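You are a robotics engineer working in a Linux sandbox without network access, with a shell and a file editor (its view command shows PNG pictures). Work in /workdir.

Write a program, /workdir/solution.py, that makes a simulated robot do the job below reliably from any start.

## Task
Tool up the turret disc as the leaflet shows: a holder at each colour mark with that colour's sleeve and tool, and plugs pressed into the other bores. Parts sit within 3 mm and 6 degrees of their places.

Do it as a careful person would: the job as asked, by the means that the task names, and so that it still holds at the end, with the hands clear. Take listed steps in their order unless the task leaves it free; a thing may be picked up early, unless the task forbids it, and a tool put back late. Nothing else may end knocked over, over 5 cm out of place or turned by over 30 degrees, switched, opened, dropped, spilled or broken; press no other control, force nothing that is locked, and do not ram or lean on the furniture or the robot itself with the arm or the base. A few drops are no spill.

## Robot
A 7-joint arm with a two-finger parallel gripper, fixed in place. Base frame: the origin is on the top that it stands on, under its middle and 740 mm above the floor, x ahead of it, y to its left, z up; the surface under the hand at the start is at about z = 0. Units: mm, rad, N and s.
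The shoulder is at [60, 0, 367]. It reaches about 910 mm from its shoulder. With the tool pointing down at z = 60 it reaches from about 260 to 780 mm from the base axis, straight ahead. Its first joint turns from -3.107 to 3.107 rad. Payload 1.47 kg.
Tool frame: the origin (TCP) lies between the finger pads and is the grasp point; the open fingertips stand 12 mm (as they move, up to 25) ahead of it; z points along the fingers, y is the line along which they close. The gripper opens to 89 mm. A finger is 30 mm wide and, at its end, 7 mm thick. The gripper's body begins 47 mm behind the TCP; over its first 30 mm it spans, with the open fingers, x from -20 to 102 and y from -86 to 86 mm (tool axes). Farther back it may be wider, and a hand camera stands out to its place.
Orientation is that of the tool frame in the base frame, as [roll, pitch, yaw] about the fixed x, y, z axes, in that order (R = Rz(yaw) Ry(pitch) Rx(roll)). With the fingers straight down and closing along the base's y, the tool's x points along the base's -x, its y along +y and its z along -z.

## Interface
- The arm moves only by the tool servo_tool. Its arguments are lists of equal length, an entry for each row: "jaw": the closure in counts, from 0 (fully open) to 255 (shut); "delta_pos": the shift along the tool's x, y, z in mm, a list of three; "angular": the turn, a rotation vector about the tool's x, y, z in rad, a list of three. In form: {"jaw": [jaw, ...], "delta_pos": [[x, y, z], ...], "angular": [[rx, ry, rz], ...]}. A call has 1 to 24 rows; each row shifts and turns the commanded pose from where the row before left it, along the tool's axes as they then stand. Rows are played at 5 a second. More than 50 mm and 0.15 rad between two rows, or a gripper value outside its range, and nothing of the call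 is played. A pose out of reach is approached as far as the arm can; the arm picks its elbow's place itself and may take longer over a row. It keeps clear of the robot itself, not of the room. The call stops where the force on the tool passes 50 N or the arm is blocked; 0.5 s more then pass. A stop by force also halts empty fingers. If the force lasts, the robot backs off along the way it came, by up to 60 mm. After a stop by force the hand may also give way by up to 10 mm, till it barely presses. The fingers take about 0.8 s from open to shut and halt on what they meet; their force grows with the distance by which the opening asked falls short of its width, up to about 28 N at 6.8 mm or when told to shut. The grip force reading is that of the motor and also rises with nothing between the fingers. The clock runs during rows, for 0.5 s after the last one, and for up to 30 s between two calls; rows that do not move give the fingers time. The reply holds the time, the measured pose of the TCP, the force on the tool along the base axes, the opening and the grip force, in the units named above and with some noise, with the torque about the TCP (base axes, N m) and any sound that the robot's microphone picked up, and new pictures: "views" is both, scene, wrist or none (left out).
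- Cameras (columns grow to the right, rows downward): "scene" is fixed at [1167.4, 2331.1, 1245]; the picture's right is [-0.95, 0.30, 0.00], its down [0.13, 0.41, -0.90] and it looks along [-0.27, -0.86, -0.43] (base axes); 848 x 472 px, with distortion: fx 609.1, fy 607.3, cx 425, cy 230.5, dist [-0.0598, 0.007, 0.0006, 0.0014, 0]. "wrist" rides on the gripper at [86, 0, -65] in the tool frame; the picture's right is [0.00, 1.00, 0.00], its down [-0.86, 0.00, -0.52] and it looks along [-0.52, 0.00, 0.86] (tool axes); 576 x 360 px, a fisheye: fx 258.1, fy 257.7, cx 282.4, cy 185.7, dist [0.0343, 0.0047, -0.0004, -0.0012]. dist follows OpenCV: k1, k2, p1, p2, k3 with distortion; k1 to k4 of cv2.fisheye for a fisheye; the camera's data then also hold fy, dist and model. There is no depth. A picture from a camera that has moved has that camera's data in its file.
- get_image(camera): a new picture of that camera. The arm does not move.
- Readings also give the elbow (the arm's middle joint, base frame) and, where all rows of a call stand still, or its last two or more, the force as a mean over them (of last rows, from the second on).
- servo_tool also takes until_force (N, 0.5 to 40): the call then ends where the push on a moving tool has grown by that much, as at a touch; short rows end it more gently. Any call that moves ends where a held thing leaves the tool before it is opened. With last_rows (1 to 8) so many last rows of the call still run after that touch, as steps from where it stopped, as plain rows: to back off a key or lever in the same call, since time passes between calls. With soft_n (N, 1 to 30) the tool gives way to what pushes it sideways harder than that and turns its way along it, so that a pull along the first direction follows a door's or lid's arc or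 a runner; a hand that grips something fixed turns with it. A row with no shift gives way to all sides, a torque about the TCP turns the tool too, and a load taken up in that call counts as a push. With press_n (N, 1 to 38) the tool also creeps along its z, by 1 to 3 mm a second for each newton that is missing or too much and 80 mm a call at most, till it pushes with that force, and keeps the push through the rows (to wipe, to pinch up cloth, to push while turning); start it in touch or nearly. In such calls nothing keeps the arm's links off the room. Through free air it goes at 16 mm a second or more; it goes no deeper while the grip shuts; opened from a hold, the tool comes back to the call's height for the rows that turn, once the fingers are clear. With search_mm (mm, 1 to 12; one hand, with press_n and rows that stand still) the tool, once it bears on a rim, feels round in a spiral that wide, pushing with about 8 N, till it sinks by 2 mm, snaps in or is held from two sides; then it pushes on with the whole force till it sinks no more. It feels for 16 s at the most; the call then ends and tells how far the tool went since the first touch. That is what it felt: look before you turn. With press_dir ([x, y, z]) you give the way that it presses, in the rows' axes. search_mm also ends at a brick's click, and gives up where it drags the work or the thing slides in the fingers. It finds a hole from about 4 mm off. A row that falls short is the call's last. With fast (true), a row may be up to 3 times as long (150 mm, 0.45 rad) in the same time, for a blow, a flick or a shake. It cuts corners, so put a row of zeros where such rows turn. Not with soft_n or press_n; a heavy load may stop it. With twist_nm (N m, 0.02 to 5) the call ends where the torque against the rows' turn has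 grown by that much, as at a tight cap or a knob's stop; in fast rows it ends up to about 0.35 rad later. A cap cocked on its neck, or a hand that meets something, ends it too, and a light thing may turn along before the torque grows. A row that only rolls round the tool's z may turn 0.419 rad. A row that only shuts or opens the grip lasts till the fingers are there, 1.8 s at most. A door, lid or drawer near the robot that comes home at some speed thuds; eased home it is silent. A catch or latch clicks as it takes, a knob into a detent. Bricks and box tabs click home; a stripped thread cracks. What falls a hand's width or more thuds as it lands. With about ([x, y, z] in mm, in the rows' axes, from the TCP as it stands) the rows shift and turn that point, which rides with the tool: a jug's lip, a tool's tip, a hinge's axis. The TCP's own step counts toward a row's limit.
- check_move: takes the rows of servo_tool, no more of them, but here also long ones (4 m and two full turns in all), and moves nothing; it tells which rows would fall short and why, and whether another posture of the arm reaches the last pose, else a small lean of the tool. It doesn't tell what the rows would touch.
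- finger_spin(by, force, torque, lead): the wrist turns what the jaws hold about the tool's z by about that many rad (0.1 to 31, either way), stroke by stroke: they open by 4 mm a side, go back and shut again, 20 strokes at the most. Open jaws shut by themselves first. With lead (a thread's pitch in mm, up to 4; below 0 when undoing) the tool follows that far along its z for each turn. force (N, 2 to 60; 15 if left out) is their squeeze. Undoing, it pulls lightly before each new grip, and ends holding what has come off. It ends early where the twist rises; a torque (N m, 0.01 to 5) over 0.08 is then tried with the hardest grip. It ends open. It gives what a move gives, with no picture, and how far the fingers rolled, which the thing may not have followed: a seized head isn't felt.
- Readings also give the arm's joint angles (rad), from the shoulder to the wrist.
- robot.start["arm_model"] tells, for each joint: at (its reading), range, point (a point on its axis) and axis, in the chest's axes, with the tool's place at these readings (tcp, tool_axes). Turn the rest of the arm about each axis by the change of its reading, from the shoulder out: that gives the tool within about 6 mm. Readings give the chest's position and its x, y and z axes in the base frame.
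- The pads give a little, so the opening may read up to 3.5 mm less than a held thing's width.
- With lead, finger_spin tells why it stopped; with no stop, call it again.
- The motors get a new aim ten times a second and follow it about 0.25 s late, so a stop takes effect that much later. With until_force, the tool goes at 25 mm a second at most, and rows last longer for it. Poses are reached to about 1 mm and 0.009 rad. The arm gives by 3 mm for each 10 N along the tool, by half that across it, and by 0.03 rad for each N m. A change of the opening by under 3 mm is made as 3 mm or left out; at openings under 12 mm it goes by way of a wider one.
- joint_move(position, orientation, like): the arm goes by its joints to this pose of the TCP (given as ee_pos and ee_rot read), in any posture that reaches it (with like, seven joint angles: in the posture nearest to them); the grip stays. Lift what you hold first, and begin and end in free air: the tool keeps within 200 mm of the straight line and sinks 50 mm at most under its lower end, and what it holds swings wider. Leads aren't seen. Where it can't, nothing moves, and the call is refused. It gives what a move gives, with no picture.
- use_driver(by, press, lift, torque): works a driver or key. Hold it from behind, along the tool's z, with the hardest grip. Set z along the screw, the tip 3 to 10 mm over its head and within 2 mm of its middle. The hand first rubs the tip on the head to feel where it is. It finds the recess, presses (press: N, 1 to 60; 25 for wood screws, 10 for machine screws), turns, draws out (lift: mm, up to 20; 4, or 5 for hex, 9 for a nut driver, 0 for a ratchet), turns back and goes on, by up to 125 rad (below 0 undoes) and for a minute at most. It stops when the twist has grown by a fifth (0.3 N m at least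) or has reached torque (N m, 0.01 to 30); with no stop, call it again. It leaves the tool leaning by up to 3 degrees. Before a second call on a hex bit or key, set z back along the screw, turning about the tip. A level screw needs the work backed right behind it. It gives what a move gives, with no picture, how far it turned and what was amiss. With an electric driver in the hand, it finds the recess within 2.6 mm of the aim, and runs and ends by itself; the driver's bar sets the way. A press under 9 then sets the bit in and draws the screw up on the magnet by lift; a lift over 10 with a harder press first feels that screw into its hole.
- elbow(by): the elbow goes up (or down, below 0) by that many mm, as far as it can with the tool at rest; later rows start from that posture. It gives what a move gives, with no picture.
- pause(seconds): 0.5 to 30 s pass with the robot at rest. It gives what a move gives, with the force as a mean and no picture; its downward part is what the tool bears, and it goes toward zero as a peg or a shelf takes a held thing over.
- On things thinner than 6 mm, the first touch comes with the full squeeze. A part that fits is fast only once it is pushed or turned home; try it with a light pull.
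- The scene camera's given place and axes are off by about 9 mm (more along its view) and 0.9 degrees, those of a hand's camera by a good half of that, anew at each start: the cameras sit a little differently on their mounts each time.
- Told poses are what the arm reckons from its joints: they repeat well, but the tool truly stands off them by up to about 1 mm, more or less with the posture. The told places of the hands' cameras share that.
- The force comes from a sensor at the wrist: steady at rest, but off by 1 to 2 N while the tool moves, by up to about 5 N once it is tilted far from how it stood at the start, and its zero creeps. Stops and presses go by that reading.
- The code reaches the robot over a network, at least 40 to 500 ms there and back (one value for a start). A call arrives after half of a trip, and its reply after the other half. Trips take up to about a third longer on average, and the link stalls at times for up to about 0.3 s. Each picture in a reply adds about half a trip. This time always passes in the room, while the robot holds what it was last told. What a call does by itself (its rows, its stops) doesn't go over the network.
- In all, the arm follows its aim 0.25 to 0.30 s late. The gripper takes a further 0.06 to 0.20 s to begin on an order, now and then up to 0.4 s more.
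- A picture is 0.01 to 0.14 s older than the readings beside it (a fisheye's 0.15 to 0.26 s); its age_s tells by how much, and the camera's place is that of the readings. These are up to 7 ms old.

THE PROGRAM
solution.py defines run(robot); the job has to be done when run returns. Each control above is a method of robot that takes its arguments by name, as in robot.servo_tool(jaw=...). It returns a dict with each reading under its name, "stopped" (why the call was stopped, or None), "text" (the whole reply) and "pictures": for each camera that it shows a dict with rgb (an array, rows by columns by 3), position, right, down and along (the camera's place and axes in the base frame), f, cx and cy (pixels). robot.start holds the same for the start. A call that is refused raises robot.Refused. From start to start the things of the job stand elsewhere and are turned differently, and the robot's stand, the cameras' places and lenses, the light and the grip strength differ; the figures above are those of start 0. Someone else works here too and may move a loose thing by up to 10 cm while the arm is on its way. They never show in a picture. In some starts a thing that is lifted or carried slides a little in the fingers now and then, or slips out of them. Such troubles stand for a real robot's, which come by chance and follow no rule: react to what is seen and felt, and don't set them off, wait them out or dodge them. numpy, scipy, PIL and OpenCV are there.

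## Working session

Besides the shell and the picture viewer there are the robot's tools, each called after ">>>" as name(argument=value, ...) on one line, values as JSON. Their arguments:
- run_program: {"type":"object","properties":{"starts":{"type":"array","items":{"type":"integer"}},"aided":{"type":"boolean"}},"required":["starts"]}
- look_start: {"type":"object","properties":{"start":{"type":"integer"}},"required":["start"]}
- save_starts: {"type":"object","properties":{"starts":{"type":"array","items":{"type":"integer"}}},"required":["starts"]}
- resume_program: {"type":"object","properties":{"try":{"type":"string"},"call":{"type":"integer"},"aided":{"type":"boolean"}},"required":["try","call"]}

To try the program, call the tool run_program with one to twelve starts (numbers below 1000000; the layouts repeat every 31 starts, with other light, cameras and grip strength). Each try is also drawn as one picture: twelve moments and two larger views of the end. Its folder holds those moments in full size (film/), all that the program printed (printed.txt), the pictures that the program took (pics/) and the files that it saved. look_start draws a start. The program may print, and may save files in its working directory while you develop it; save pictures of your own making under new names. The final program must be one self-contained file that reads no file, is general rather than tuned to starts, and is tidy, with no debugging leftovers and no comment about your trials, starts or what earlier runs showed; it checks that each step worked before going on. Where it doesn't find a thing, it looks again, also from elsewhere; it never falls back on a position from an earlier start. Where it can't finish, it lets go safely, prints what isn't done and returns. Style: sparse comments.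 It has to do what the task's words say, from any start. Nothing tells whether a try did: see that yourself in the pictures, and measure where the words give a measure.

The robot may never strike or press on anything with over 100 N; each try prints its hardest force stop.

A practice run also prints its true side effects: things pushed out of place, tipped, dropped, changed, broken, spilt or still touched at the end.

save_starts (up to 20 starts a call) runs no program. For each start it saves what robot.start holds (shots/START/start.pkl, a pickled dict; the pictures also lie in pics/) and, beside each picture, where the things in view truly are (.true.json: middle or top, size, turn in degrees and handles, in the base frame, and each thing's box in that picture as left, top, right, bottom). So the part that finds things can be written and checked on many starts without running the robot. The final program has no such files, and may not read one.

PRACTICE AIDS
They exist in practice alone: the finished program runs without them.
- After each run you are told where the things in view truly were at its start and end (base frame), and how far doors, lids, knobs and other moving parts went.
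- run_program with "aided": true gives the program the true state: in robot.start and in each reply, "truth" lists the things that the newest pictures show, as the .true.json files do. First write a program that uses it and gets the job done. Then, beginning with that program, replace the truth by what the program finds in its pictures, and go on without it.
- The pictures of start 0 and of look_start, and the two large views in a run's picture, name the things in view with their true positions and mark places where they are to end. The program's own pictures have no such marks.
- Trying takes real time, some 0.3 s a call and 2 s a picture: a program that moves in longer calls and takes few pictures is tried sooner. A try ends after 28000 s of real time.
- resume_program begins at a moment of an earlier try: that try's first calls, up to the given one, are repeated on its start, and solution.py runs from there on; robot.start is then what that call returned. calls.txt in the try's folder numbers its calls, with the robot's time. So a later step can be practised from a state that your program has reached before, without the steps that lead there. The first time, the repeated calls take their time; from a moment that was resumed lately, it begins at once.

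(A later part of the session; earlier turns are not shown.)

>>> run_program(starts=[407,408,409,415,418,419,420,421,422,429,433,426], aided=false)

```text
start 407: the program ran to its end; ended at 846 s after 425 calls; force stops 0; side effects: none; picture: runs/030_start407/film.png
truly, at the start (base frame, mm): tool holder middle [618.0, 386.0, 36.0], turned 111.0 degrees; red sleeve middle [353.0, 21.0, 19.0], turned 3.0 degrees; spot drill middle [326.0, -46.0, 51.0], turned -135.0 degrees; tool holder middle [601.0, 276.0, 42.0], turned -135.0 degrees; green sleeve middle [218.0, -55.0, 25.0], turned -135.0 degrees; reamer middle [287.0, -85.0, 66.0], turned -135.0 degrees; tool holder middle [711.0, 279.0, 42.0], turned -135.0 degrees; blue sleeve middle [179.0, -94.0, 25.0], turned -135.0 degrees; twist drill middle [248.0, -124.0, 69.0], turned -135.0 degrees; tool holder middle [654.0, 223.0, 42.0], turned -135.0 degrees; core drill middle [209.0, -163.0, 61.0], turned -135.0 degrees; blanking plug middle [580.0, 509.0, 12.0], turned 129.0 degrees; blanking plug middle [482.0, 331.0, 12.0], turned -39.0 degrees; blanking plug middle [401.0, 315.0, 12.0], turned -151.0 degrees; blanking plug middle [537.0, 300.0, 12.0], turned 75.0 degrees; leaflet middle [594.0, -120.0, 133.0], turned -135.0 degrees
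truly, at the end (base frame, mm): tool holder middle [489.0, 76.0, 66.0], turned 116.0 degrees; red sleeve middle [490.0, 76.0, 93.0], turned -20.0 degrees; spot drill middle [490.0, 77.0, 117.0], turned -115.0 degrees; tool holder middle [385.0, 76.0, 66.0], turned -173.0 degrees; green sleeve middle [385.0, 77.0, 93.0], turned -85.0 degrees; reamer middle [385.0, 77.0, 132.0], turned -135.0 degrees; tool holder middle [489.0, 181.0, 66.0], turned 156.0 degrees; blue sleeve middle [385.0, 181.0, 93.0], turned -67.0 degrees; twist drill middle [385.0, 181.0, 135.0], turned -90.0 degrees; tool holder middle [385.0, 181.0, 66.0], turned -110.0 degrees; core drill middle [489.0, 181.0, 127.0], turned 164.0 degrees; blanking plug middle [437.0, 203.0, 66.0], turned 113.0 degrees; blanking plug middle [363.0, 129.0, 66.0], turned -54.0 degrees; blanking plug middle [511.0, 129.0, 66.0], turned 180.0 degrees; blanking plug middle [437.0, 55.0, 66.0], turned 132.0 degrees; leaflet middle [594.0, -120.0, 133.0], turned -135.0 degrees
The disc is tooled up.

start 408: the program ran to its end; ended at 973 s after 465 calls; force stops 0; side effects: none; picture: runs/030_start408/film.png
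truly, at the start (base frame, mm): tool holder middle [700.0, -231.0, 42.0], turned 180.0 degrees; red sleeve middle [235.0, -227.0, 23.0], turned 150.0 degrees; spot drill middle [197.0, -263.0, 51.0], turned 180.0 degrees; tool holder middle [643.0, -181.0, 36.0], turned -3.0 degrees; reamer middle [142.0, -263.0, 66.0], turned 180.0 degrees; tool holder middle [744.0, -404.0, 36.0], turned 145.0 degrees; twist drill middle [87.0, -263.0, 69.0], turned 180.0 degrees; tool holder middle [620.0, -306.0, 42.0], turned 180.0 degrees; core drill middle [32.0, -263.0, 61.0], turned 180.0 degrees; blanking plug middle [816.0, -100.0, 12.0], turned -36.0 degrees; blanking plug middle [677.0, -16.0, 12.0], turned -179.0 degrees; blanking plug middle [537.0, -102.0, 12.0], turned -157.0 degrees; blanking plug middle [483.0, -17.0, 12.0], turned 129.0 degrees; leaflet middle [470.0, -471.0, 133.0], turned -174.0 degrees
truly, at the end (base frame, mm): tool holder middle [400.0, -144.0, 66.0], turned -164.0 degrees; red sleeve middle [400.0, -292.0, 93.0], turned 119.0 degrees; spot drill middle [400.0, -291.0, 117.0], turned -160.0 degrees; tool holder middle [400.0, -292.0, 66.0], turned 9.0 degrees; green sleeve middle [326.0, -218.0, 93.0], turned -153.0 degrees; reamer middle [326.0, -218.0, 132.0], turned -145.0 degrees; tool holder middle [474.0, -218.0, 66.0], turned -45.0 degrees; blue sleeve middle [400.0, -144.0, 93.0], turned -116.0 degrees; twist drill middle [400.0, -144.0, 135.0], turned -120.0 degrees; tool holder middle [326.0, -218.0, 66.0], turned 125.0 degrees; core drill middle [474.0, -218.0, 127.0], turned -86.0 degrees; blanking plug middle [348.0, -166.0, 66.0], turned 48.0 degrees; blanking plug middle [452.0, -166.0, 66.0], turned 136.0 degrees; blanking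 plug middle [452.0, -270.0, 66.0], turned -177.0 degrees; blanking plug middle [348.0, -270.0, 66.0], turned 109.0 degrees; leaflet middle [470.0, -471.0, 133.0], turned -174.0 degrees
Trying again: the blanking plug is not where it was.
The disc is tooled up.

start 409: the program ran to its end; ended at 970 s after 475 calls; force stops 0; side effects: none; picture: runs/030_start409/film.png
truly, at the start (base frame, mm): tool holder middle [708.0, -217.0, 36.0], turned 62.0 degrees; red sleeve middle [120.0, -193.0, 25.0], turned 180.0 degrees; spot drill middle [147.0, -263.0, 51.0], turned 180.0 degrees; tool holder middle [570.0, -231.0, 42.0], turned 180.0 degrees; green sleeve middle [65.0, -193.0, 25.0], turned 180.0 degrees; reamer middle [92.0, -263.0, 66.0], turned 180.0 degrees; tool holder middle [654.0, -472.0, 36.0], turned 131.0 degrees; twist drill middle [37.0, -263.0, 69.0], turned 180.0 degrees; tool holder middle [570.0, -306.0, 42.0], turned 180.0 degrees; core drill middle [-18.0, -263.0, 61.0], turned 180.0 degrees; blanking plug middle [665.0, 17.0, 12.0], turned -144.0 degrees; blanking plug middle [501.0, -102.0, 12.0], turned -155.0 degrees; blanking plug middle [628.0, -125.0, 12.0], turned 176.0 degrees; blanking plug middle [376.0, -82.0, 12.0], turned -123.0 degrees; leaflet middle [348.0, -519.0, 133.0], turned 168.0 degrees
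truly, at the end (base frame, mm): tool holder middle [276.0, -218.0, 66.0], turned -10.0 degrees; red sleeve middle [350.0, -292.0, 93.0], turned -158.0 degrees; spot drill middle [350.0, -292.0, 117.0], turned -155.0 degrees; tool holder middle [350.0, -292.0, 66.0], turned -138.0 degrees; green sleeve middle [275.0, -218.0, 93.0], turned -135.0 degrees; reamer middle [275.0, -218.0, 132.0], turned -140.0 degrees; tool holder middle [424.0, -218.0, 66.0], turned 138.0 degrees; blue sleeve middle [350.0, -144.0, 93.0], turned -167.0 degrees; twist drill middle [350.0, -145.0, 135.0], turned -110.0 degrees; tool holder middle [350.0, -144.0, 66.0], turned -155.0 degrees; core drill middle [424.0, -218.0, 127.0], turned 48.0 degrees; blanking plug middle [402.0, -166.0, 66.0], turned -170.0 degrees; blanking plug middle [298.0, -270.0, 66.0], turned 169.0 degrees; blanking plug middle [298.0, -166.0, 66.0], turned 151.0 degrees; blanking plug middle [402.0, -270.0, 66.0], turned -73.0 degrees; leaflet middle [348.0, -519.0, 133.0], turned 168.0 degrees
Trying again: the core drill is not in the fingers.
The disc is tooled up.

start 415: the program ran to its end; ended at 906 s after 427 calls; force stops 0; side effects: none; picture: runs/030_start415/film.png
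truly, at the start (base frame, mm): tool holder middle [780.0, -264.0, 36.0], turned -128.0 degrees; red sleeve middle [120.0, -193.0, 25.0], turned 180.0 degrees; spot drill middle [147.0, -263.0, 51.0], turned 180.0 degrees; tool holder middle [570.0, -231.0, 42.0], turned 180.0 degrees; green sleeve middle [65.0, -193.0, 25.0], turned 180.0 degrees; reamer middle [92.0, -263.0, 66.0], turned 180.0 degrees; tool holder middle [650.0, -306.0, 42.0], turned 180.0 degrees; twist drill middle [37.0, -263.0, 69.0], turned 180.0 degrees; tool holder middle [570.0, -306.0, 42.0], turned 180.0 degrees; core drill middle [-18.0, -263.0, 61.0], turned 180.0 degrees; blanking plug middle [763.0, -132.0, 12.0], turned -8.0 degrees; blanking plug middle [542.0, 2.0, 12.0], turned -121.0 degrees; blanking plug middle [604.0, -148.0, 12.0], turned 32.0 degrees; blanking plug middle [423.0, 1.0, 12.0], turned -100.0 degrees; leaflet middle [218.0, -454.0, 133.0], turned 164.0 degrees
truly, at the end (base frame, mm): tool holder middle [350.0, -144.0, 66.0], turned -130.0 degrees; red sleeve middle [350.0, -292.0, 93.0], turned -158.0 degrees; spot drill middle [350.0, -292.0, 117.0], turned -155.0 degrees; tool holder middle [350.0, -292.0, 66.0], turned -136.0 degrees; green sleeve middle [276.0, -218.0, 93.0], turned -135.0 degrees; reamer middle [276.0, -217.0, 132.0], turned -141.0 degrees; tool holder middle [424.0, -218.0, 66.0], turned 120.0 degrees; blue sleeve middle [350.0, -144.0, 93.0], turned 132.0 degrees; twist drill middle [350.0, -144.0, 135.0], turned -115.0 degrees; tool holder middle [276.0, -218.0, 66.0], turned 125.0 degrees; core drill middle [424.0, -218.0, 127.0], turned -65.0 degrees; blanking plug middle [402.0, -270.0, 66.0], turned -38.0 degrees; blanking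 plug middle [298.0, -270.0, 66.0], turned -171.0 degrees; blanking plug middle [298.0, -166.0, 66.0], turned 67.0 degrees; blanking plug middle [402.0, -166.0, 66.0], turned -126.0 degrees; leaflet middle [218.0, -454.0, 133.0], turned 164.0 degrees
The disc is tooled up.

start 418: the program ran to its end; ended at 1267 s after 546 calls; force stops 0; side effects: none; picture: runs/030_start418/film.png
truly, at the start (base frame, mm): tool holder middle [550.0, -281.0, 42.0], turned 180.0 degrees; red sleeve middle [104.0, -299.0, 12.0], turned 134.0 degrees; spot drill middle [47.0, -313.0, 51.0], turned 180.0 degrees; tool holder middle [470.0, -281.0, 42.0], turned 180.0 degrees; green sleeve middle [-35.0, -243.0, 25.0], turned 180.0 degrees; reamer middle [-8.0, -313.0, 66.0], turned 180.0 degrees; tool holder middle [603.0, -373.0, 36.0], turned 34.0 degrees; twist drill middle [-63.0, -313.0, 69.0], turned 180.0 degrees; tool holder middle [470.0, -356.0, 42.0], turned 180.0 degrees; core drill middle [-118.0, -313.0, 61.0], turned 180.0 degrees; blanking plug middle [732.0, -325.0, 12.0], turned 112.0 degrees; blanking plug middle [600.0, -125.0, 12.0], turned 24.0 degrees; blanking plug middle [425.0, -52.0, 12.0], turned -180.0 degrees; blanking plug middle [280.0, -45.0, 12.0], turned 172.0 degrees; leaflet middle [357.0, -565.0, 133.0], turned 169.0 degrees
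truly, at the end (base frame, mm): tool holder middle [250.0, -342.0, 66.0], turned -155.0 degrees; red sleeve middle [250.0, -342.0, 93.0], turned 100.0 degrees; spot drill middle [250.0, -342.0, 117.0], turned -145.0 degrees; tool holder middle [324.0, -268.0, 66.0], turned 130.0 degrees; green sleeve middle [176.0, -267.0, 93.0], turned -156.0 degrees; reamer middle [176.0, -267.0, 132.0], turned -145.0 degrees; tool holder middle [176.0, -268.0, 66.0], turned -14.0 degrees; blue sleeve middle [250.0, -194.0, 93.0], turned -95.0 degrees; twist drill middle [249.0, -194.0, 135.0], turned -80.0 degrees; tool holder middle [250.0, -194.0, 66.0], turned -131.0 degrees; core drill middle [324.0, -268.0, 127.0], turned -81.0 degrees; blanking plug middle [302.0, -320.0, 66.0], turned 82.0 degrees; blanking plug middle [198.0, -320.0, 66.0], turned -27.0 degrees; blanking plug middle [198.0, -216.0, 66.0], turned 130.0 degrees; blanking plug middle [302.0, -216.0, 66.0], turned 143.0 degrees; leaflet middle [357.0, -565.0, 133.0], turned 169.0 degrees
Trying again: there is no room to press on the reamer.
The disc is tooled up.

start 419: the program ran to its end; ended at 1071 s after 514 calls; force stops 0; side effects: none; picture: runs/030_start419/film.png
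truly, at the start (base frame, mm): tool holder middle [580.0, -175.0, 36.0], turned 32.0 degrees; red sleeve middle [117.0, -316.0, 12.0], turned -166.0 degrees; spot drill middle [47.0, -313.0, 51.0], turned 180.0 degrees; tool holder middle [470.0, -281.0, 42.0], turned 180.0 degrees; green sleeve middle [-35.0, -243.0, 25.0], turned 180.0 degrees; reamer middle [-8.0, -313.0, 66.0], turned 180.0 degrees; tool holder middle [610.0, -385.0, 36.0], turned 158.0 degrees; blue sleeve middle [-90.0, -243.0, 25.0], turned 180.0 degrees; twist drill middle [-63.0, -313.0, 69.0], turned 180.0 degrees; tool holder middle [470.0, -356.0, 42.0], turned 180.0 degrees; core drill middle [-118.0, -313.0, 61.0], turned 180.0 degrees; blanking plug middle [619.0, -98.0, 12.0], turned 80.0 degrees; blanking plug middle [506.0, -170.0, 12.0], turned 11.0 degrees; blanking plug middle [357.0, -184.0, 12.0], turned 22.0 degrees; blanking plug middle [287.0, -134.0, 12.0], turned 88.0 degrees
truly, at the end (base frame, mm): tool holder middle [324.0, -268.0, 66.0], turned -38.0 degrees; red sleeve middle [250.0, -342.0, 93.0], turned 11.0 degrees; spot drill middle [250.0, -342.0, 117.0], turned -150.0 degrees; tool holder middle [176.0, -268.0, 66.0], turned 126.0 degrees; green sleeve middle [176.0, -268.0, 93.0], turned -149.0 degrees; reamer middle [176.0, -268.0, 132.0], turned -150.0 degrees; tool holder middle [250.0, -194.0, 66.0], turned -170.0 degrees; blue sleeve middle [250.0, -194.0, 93.0], turned -99.0 degrees; twist drill middle [250.0, -194.0, 135.0], turned -86.0 degrees; tool holder middle [250.0, -342.0, 66.0], turned -139.0 degrees; core drill middle [324.0, -268.0, 127.0], turned -80.0 degrees; blanking plug middle [302.0, -320.0, 66.0], turned 9.0 degrees; blanking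 plug middle [198.0, -320.0, 66.0], turned -31.0 degrees; blanking plug middle [198.0, -216.0, 66.0], turned -83.0 degrees; blanking plug middle [302.0, -216.0, 66.0], turned 138.0 degrees; leaflet middle [205.0, -552.0, 133.0], turned -177.0 degrees
Trying again: the tool holder is not in the fingers.
The disc is tooled up.

start 420: the program ran to its end; ended at 998 s after 440 calls; force stops 0; side effects: none; picture: runs/030_start420/film.png
truly, at the start (base frame, mm): tool holder middle [587.0, 262.0, 42.0], turned -135.0 degrees; red sleeve middle [232.0, -35.0, 19.0], turned 164.0 degrees; spot drill middle [255.0, -117.0, 51.0], turned -135.0 degrees; tool holder middle [531.0, 205.0, 42.0], turned -135.0 degrees; green sleeve middle [147.0, -126.0, 25.0], turned -135.0 degrees; reamer middle [216.0, -156.0, 66.0], turned -135.0 degrees; tool holder middle [706.0, 115.0, 36.0], turned 37.0 degrees; blue sleeve middle [108.0, -165.0, 25.0], turned -135.0 degrees; twist drill middle [177.0, -195.0, 69.0], turned -135.0 degrees; tool holder middle [573.0, 83.0, 36.0], turned -123.0 degrees; core drill middle [138.0, -234.0, 61.0], turned -135.0 degrees; blanking plug middle [591.0, 354.0, 12.0], turned 151.0 degrees; blanking plug middle [407.0, 370.0, 12.0], turned -118.0 degrees; blanking plug middle [345.0, 301.0, 12.0], turned -114.0 degrees; blanking plug middle [293.0, 221.0, 12.0], turned 168.0 degrees
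truly, at the end (base frame, mm): tool holder middle [418.0, 111.0, 66.0], turned 155.0 degrees; red sleeve middle [418.0, 6.0, 93.0], turned -68.0 degrees; spot drill middle [418.0, 6.0, 117.0], turned -95.0 degrees; tool holder middle [314.0, 6.0, 66.0], turned 157.0 degrees; green sleeve middle [314.0, 6.0, 93.0], turned -32.0 degrees; reamer middle [314.0, 6.0, 132.0], turned -85.0 degrees; tool holder middle [314.0, 110.0, 66.0], turned 72.0 degrees; blue sleeve middle [314.0, 110.0, 93.0], turned -44.0 degrees; twist drill middle [314.0, 110.0, 135.0], turned -40.0 degrees; tool holder middle [419.0, 6.0, 66.0], turned -95.0 degrees; core drill middle [419.0, 110.0, 127.0], turned -20.0 degrees; blanking plug middle [440.0, 58.0, 66.0], turned 96.0 degrees; blanking plug middle [366.0, -16.0, 66.0], turned -168.0 degrees; blanking plug middle [292.0, 58.0, 66.0], turned -144.0 degrees; blanking plug middle [366.0, 132.0, 66.0], turned 132.0 degrees; leaflet middle [560.0, -187.0, 133.0], turned -127.0 degrees
The disc is tooled up.

start 421: the program ran to its end; ended at 724 s after 409 calls; force stops 0; side effects: none; picture: runs/030_start421/film.png
truly, at the start (base frame, mm): tool holder middle [650.0, -281.0, 42.0], turned 180.0 degrees; red sleeve middle [186.0, -278.0, 23.0], turned -127.0 degrees; spot drill middle [147.0, -313.0, 51.0], turned 180.0 degrees; tool holder middle [570.0, -281.0, 42.0], turned 180.0 degrees; green sleeve middle [65.0, -243.0, 25.0], turned 180.0 degrees; reamer middle [92.0, -313.0, 66.0], turned 180.0 degrees; tool holder middle [647.0, -411.0, 36.0], turned 104.0 degrees; blue sleeve middle [10.0, -243.0, 25.0], turned 180.0 degrees; twist drill middle [37.0, -313.0, 69.0], turned 180.0 degrees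; tool holder middle [570.0, -356.0, 42.0], turned 180.0 degrees; core drill middle [-18.0, -313.0, 61.0], turned 180.0 degrees; blanking plug middle [757.0, -224.0, 12.0], turned 19.0 degrees; blanking plug middle [618.0, -189.0, 12.0], turned 75.0 degrees; blanking plug middle [541.0, -192.0, 12.0], turned 168.0 degrees; blanking plug middle [479.0, -191.0, 12.0], turned -87.0 degrees; leaflet middle [389.0, -576.0, 133.0], turned 178.0 degrees
truly, at the end (base frame, mm): tool holder middle [350.0, -194.0, 66.0], turned -161.0 degrees; red sleeve middle [350.0, -342.0, 93.0], turned -74.0 degrees; spot drill middle [350.0, -342.0, 117.0], turned -155.0 degrees; tool holder middle [350.0, -342.0, 66.0], turned -140.0 degrees; green sleeve middle [277.0, -268.0, 93.0], turned -139.0 degrees; reamer middle [276.0, -268.0, 132.0], turned -145.0 degrees; tool holder middle [424.0, -268.0, 66.0], turned 64.0 degrees; blue sleeve middle [350.0, -194.0, 93.0], turned -85.0 degrees; twist drill middle [350.0, -194.0, 135.0], turned -120.0 degrees; tool holder middle [276.0, -268.0, 66.0], turned 130.0 degrees; core drill middle [424.0, -268.0, 127.0], turned -70.0 degrees; blanking plug middle [402.0, -320.0, 66.0], turned -8.0 degrees; blanking plug middle [402.0, -216.0, 66.0], turned 99.0 degrees; blanking plug middle [298.0, -216.0, 66.0], turned 178.0 degrees; blanking plug middle [298.0, -320.0, 66.0], turned -147.0 degrees
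The disc is tooled up.

start 422: the program ran to its end; ended at 816 s after 425 calls; force stops 0; side effects: none; picture: runs/030_start422/film.png
truly, at the start (base frame, mm): tool holder middle [550.0, -281.0, 42.0], turned 180.0 degrees; red sleeve middle [20.0, -243.0, 25.0], turned 180.0 degrees; spot drill middle [47.0, -313.0, 51.0], turned 180.0 degrees; tool holder middle [470.0, -281.0, 42.0], turned 180.0 degrees; green sleeve middle [-35.0, -243.0, 25.0], turned 180.0 degrees; reamer middle [-8.0, -313.0, 66.0], turned 180.0 degrees; tool holder middle [558.0, -453.0, 36.0], turned -10.0 degrees; blue sleeve middle [-157.0, -318.0, 19.0], turned 7.0 degrees; twist drill middle [-63.0, -313.0, 69.0], turned 180.0 degrees; tool holder middle [470.0, -356.0, 42.0], turned 180.0 degrees; core drill middle [-118.0, -313.0, 61.0], turned 180.0 degrees; blanking plug middle [684.0, -296.0, 12.0], turned -116.0 degrees; blanking plug middle [525.0, -111.0, 12.0], turned 15.0 degrees; blanking plug middle [419.0, -64.0, 12.0], turned -169.0 degrees; blanking plug middle [362.0, -86.0, 12.0], turned -66.0 degrees; leaflet middle [240.0, -549.0, 133.0], turned -178.0 degrees
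truly, at the end (base frame, mm): tool holder middle [324.0, -268.0, 66.0], turned 126.0 degrees; red sleeve middle [250.0, -342.0, 93.0], turned -143.0 degrees; spot drill middle [250.0, -342.0, 117.0], turned -150.0 degrees; tool holder middle [250.0, -194.0, 66.0], turned -150.0 degrees; green sleeve middle [176.0, -268.0, 93.0], turned -110.0 degrees; reamer middle [176.0, -268.0, 132.0], turned -145.0 degrees; tool holder middle [176.0, -268.0, 66.0], turned -60.0 degrees; blue sleeve middle [250.0, -194.0, 93.0], turned 146.0 degrees; twist drill middle [250.0, -194.0, 135.0], turned -71.0 degrees; tool holder middle [250.0, -342.0, 66.0], turned -131.0 degrees; core drill middle [324.0, -268.0, 127.0], turned -88.0 degrees; blanking plug middle [302.0, -320.0, 66.0], turned -146.0 degrees; blanking plug middle [198.0, -320.0, 66.0], turned -34.0 degrees; blanking plug middle [198.0, -216.0, 66.0], turned 139.0 degrees; blanking plug middle [302.0, -216.0, 66.0], turned -91.0 degrees; leaflet middle [240.0, -549.0, 133.0], turned -178.0 degrees
The disc is tooled up.

start 429: the program ran to its end; ended at 859 s after 467 calls; force stops 0; side effects: none; picture: runs/030_start429/film.png
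truly, at the start (base frame, mm): tool holder middle [650.0, -281.0, 42.0], turned 180.0 degrees; red sleeve middle [262.0, -151.0, 19.0], turned 3.0 degrees; spot drill middle [147.0, -313.0, 51.0], turned 180.0 degrees; tool holder middle [570.0, -281.0, 42.0], turned 180.0 degrees; green sleeve middle [65.0, -243.0, 25.0], turned 180.0 degrees; reamer middle [92.0, -313.0, 66.0], turned 180.0 degrees; tool holder middle [650.0, -356.0, 42.0], turned 180.0 degrees; blue sleeve middle [10.0, -243.0, 25.0], turned 180.0 degrees; twist drill middle [37.0, -313.0, 69.0], turned 180.0 degrees; tool holder middle [486.0, -304.0, 36.0], turned -28.0 degrees; core drill middle [-18.0, -313.0, 61.0], turned 180.0 degrees; blanking plug middle [679.0, -160.0, 12.0], turned -51.0 degrees; blanking plug middle [639.0, -49.0, 12.0], turned 131.0 degrees; blanking plug middle [446.0, -177.0, 12.0], turned 162.0 degrees; blanking plug middle [566.0, -207.0, 12.0], turned 160.0 degrees
truly, at the end (base frame, mm): tool holder middle [276.0, -268.0, 66.0], turned 143.0 degrees; red sleeve middle [350.0, -342.0, 93.0], turned 11.0 degrees; spot drill middle [350.0, -342.0, 117.0], turned -154.0 degrees; tool holder middle [350.0, -342.0, 66.0], turned -155.0 degrees; green sleeve middle [276.0, -268.0, 93.0], turned -139.0 degrees; reamer middle [276.0, -268.0, 132.0], turned -146.0 degrees; tool holder middle [424.0, -268.0, 66.0], turned 125.0 degrees; blue sleeve middle [350.0, -194.0, 93.0], turned -87.0 degrees; twist drill middle [350.0, -194.0, 135.0], turned -119.0 degrees; tool holder middle [350.0, -194.0, 66.0], turned -8.0 degrees; core drill middle [424.0, -268.0, 127.0], turned -70.0 degrees; blanking plug middle [402.0, -216.0, 66.0], turned -86.0 degrees; blanking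 plug middle [298.0, -216.0, 66.0], turned 96.0 degrees; blanking plug middle [298.0, -320.0, 66.0], turned 63.0 degrees; blanking plug middle [402.0, -320.0, 66.0], turned 23.0 degrees
Trying again: the blanking plug is not in the fingers.
The disc is tooled up.

start 433: the program ran to its end; ended at 841 s after 456 calls; force stops 0; side effects: none; picture: runs/030_start433/film.png
truly, at the start (base frame, mm): tool holder middle [600.0, -286.0, 36.0], turned 84.0 degrees; red sleeve middle [93.0, -302.0, 19.0], turned 100.0 degrees; spot drill middle [48.0, -313.0, 51.0], turned -180.0 degrees; tool holder middle [470.0, -280.0, 42.0], turned 180.0 degrees; green sleeve middle [-35.0, -243.0, 25.0], turned -180.0 degrees; reamer middle [-7.0, -313.0, 66.0], turned 180.0 degrees; tool holder middle [550.0, -355.0, 42.0], turned 180.0 degrees; blue sleeve middle [-90.0, -243.0, 25.0], turned -180.0 degrees; twist drill middle [-62.0, -313.0, 69.0], turned -180.0 degrees; tool holder middle [470.0, -355.0, 42.0], turned 180.0 degrees; core drill middle [-117.0, -313.0, 61.0], turned 180.0 degrees; blanking plug middle [657.0, -215.0, 12.0], turned 161.0 degrees; blanking plug middle [500.0, -188.0, 12.0], turned 21.0 degrees; blanking plug middle [450.0, -102.0, 12.0], turned 176.0 degrees; blanking plug middle [426.0, -165.0, 12.0], turned 177.0 degrees; leaflet middle [134.0, -509.0, 133.0], turned 163.0 degrees
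truly, at the end (base frame, mm): tool holder middle [250.0, -342.0, 66.0], turned 115.0 degrees; red sleeve middle [250.0, -342.0, 93.0], turned 43.0 degrees; spot drill middle [250.0, -342.0, 117.0], turned -150.0 degrees; tool holder middle [250.0, -194.0, 66.0], turned -150.0 degrees; green sleeve middle [176.0, -268.0, 93.0], turned -156.0 degrees; reamer middle [176.0, -268.0, 132.0], turned -145.0 degrees; tool holder middle [324.0, -268.0, 66.0], turned 139.0 degrees; blue sleeve middle [250.0, -194.0, 93.0], turned -93.0 degrees; twist drill middle [250.0, -194.0, 135.0], turned -81.0 degrees; tool holder middle [176.0, -268.0, 66.0], turned 132.0 degrees; core drill middle [324.0, -268.0, 127.0], turned -80.0 degrees; blanking plug middle [302.0, -320.0, 66.0], turned 134.0 degrees; blanking plug middle [198.0, -320.0, 66.0], turned 6.0 degrees; blanking plug middle [198.0, -216.0, 66.0], turned 101.0 degrees; blanking plug middle [302.0, -216.0, 66.0], turned 162.0 degrees; leaflet middle [134.0, -509.0, 133.0], turned 163.0 degrees
Trying again: the blanking plug is not where it was.
The disc is tooled up.

start 426: the program ran to its end; ended at 1012 s after 506 calls; force stops 0; side effects: none; picture: runs/030_start426/film.png
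truly, at the start (base frame, mm): tool holder middle [297.0, -623.0, 42.0], turned 135.0 degrees; red sleeve middle [6.0, -304.0, 16.0], turned 39.0 degrees; spot drill middle [-82.0, -290.0, 51.0], turned 135.0 degrees; tool holder middle [240.0, -566.0, 42.0], turned 135.0 degrees; green sleeve middle [-90.0, -182.0, 25.0], turned 135.0 degrees; reamer middle [-121.0, -251.0, 66.0], turned 135.0 degrees; tool holder middle [244.0, -676.0, 42.0], turned 135.0 degrees; blue sleeve middle [-129.0, -144.0, 25.0], turned 135.0 degrees; twist drill middle [-159.0, -213.0, 69.0], turned 135.0 degrees; tool holder middle [165.0, -525.0, 36.0], turned 157.0 degrees; core drill middle [-198.0, -174.0, 61.0], turned 135.0 degrees; blanking plug middle [456.0, -468.0, 12.0], turned 38.0 degrees; blanking plug middle [377.0, -558.0, 12.0], turned 114.0 degrees; blanking plug middle [236.0, -487.0, 12.0], turned -93.0 degrees; blanking plug middle [245.0, -274.0, 12.0], turned -102.0 degrees; leaflet middle [-150.0, -560.0, 133.0], turned 151.0 degrees
truly, at the end (base frame, mm): tool holder middle [41.0, -349.0, 66.0], turned 98.0 degrees; red sleeve middle [41.0, -454.0, 93.0], turned 164.0 degrees; spot drill middle [41.0, -454.0, 117.0], turned 160.0 degrees; tool holder middle [41.0, -454.0, 66.0], turned 154.0 degrees; green sleeve middle [41.0, -349.0, 93.0], turned 135.0 degrees; reamer middle [41.0, -349.0, 132.0], turned 164.0 degrees; tool holder middle [145.0, -349.0, 66.0], turned 165.0 degrees; blue sleeve middle [145.0, -349.0, 93.0], turned -23.0 degrees; twist drill middle [145.0, -349.0, 135.0], turned -165.0 degrees; tool holder middle [146.0, -454.0, 66.0], turned 96.0 degrees; core drill middle [145.0, -454.0, 127.0], turned -116.0 degrees; blanking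 plug middle [167.0, -402.0, 66.0], turned 13.0 degrees; blanking plug middle [93.0, -328.0, 66.0], turned 108.0 degrees; blanking plug middle [19.0, -402.0, 66.0], turned -98.0 degrees; blanking plug middle [93.0, -476.0, 66.0], turned -132.0 degrees
The disc is tooled up.
```

```bash
cd /workdir; python3 - <<'E'
import cv2,glob,numpy as np
T=[]
for d in sorted(glob.glob('runs/030_start*')):
    im=cv2.imread(sorted(glob.glob(d+'/pics/*wrist.png'))[-2]); im=cv2.resize(im[60:300,150:420],None,fx=1.45,fy=1.45,interpolation=cv2.INTER_CUBIC)
    im=np.clip(im*(125/im.mean()),0,255).astype(np.uint8); cv2.putText(im,d[-3:],(5,20),0,.7,(0,255,255),2); T.append(im)
cv2.imwrite('dev/end030.png',np.vstack([np.hstack(T[k:k+4]) for k in (0,4,8)]))
E
cmp solution.py dev/sol_030.py && cmp solution.py runs/030_start407/solution.py && echo same; grep -n "open(\|#" solution.py | grep -v "# -----" | cut -c1-130
```

```text
same
135:    sections: tuple     # (from, to, radius) along the axis, starting at the foot
136:    painted: tuple      # the stretch that bears the colour
137:    grip: tuple = field(compare=False)      # the stretch that the pads may hold
141:    sure: float         # a fit to the pictures with this score is beyond doubt
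395:    held: Part          # in the tool frame
900:    pose: np.ndarray    # x, y and the direction of bore 0
901:    marks: dict         # colour: number of its bore
```

View /workdir/dev/end030.png

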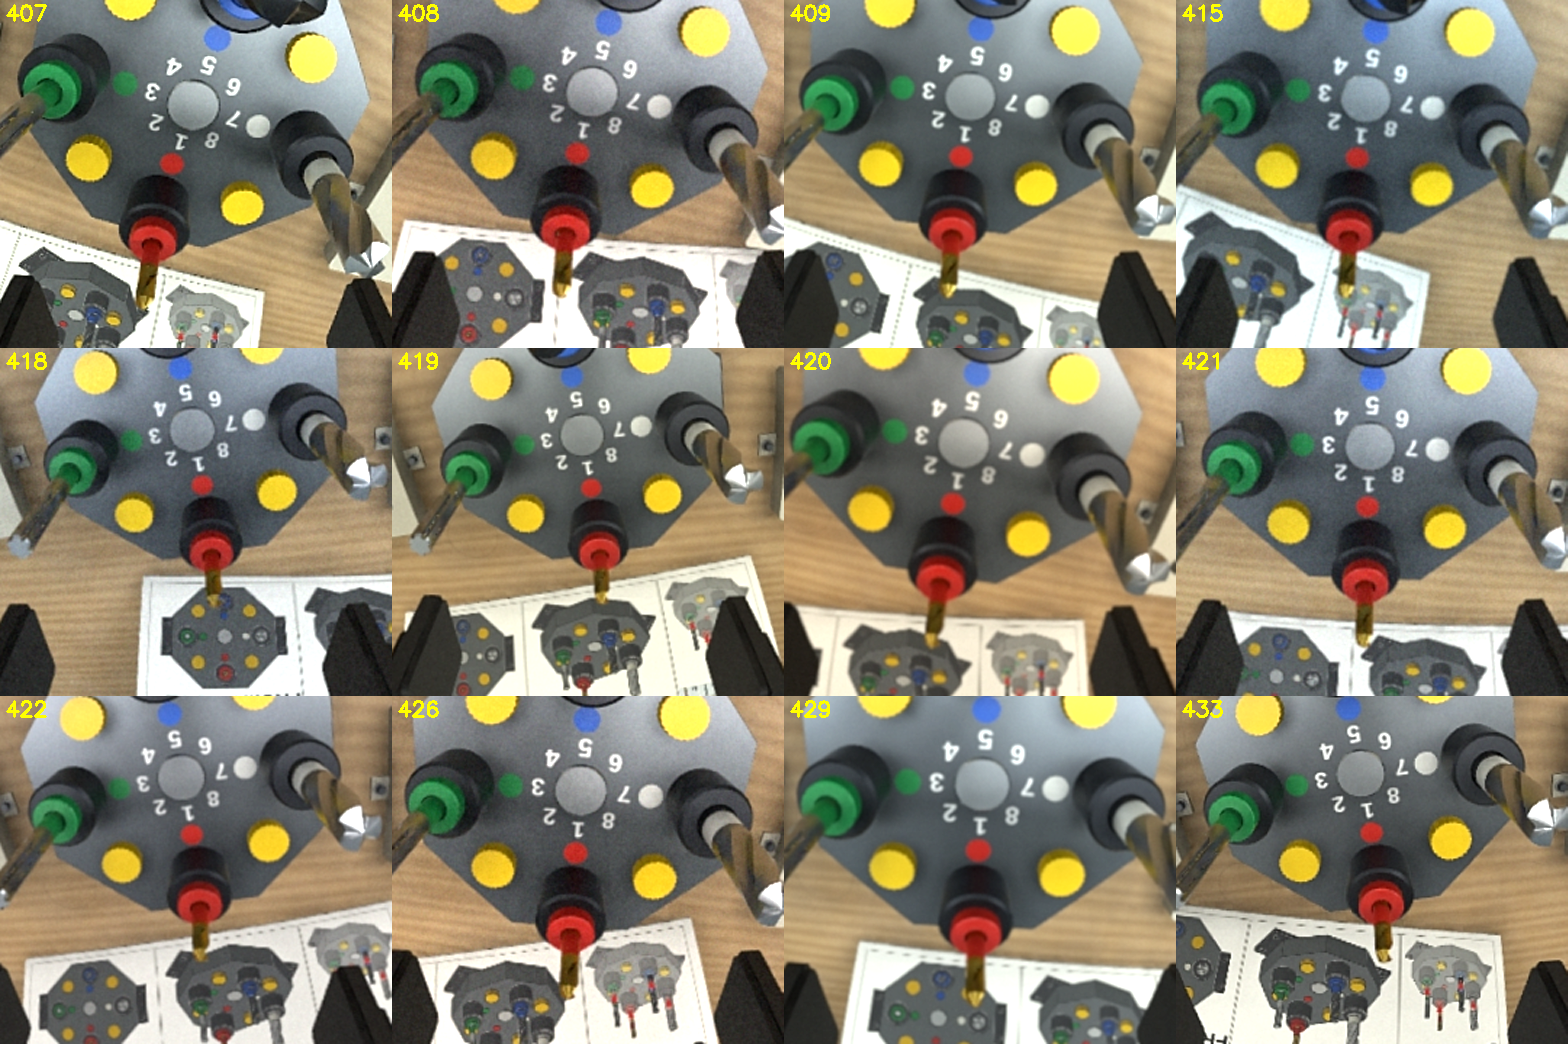

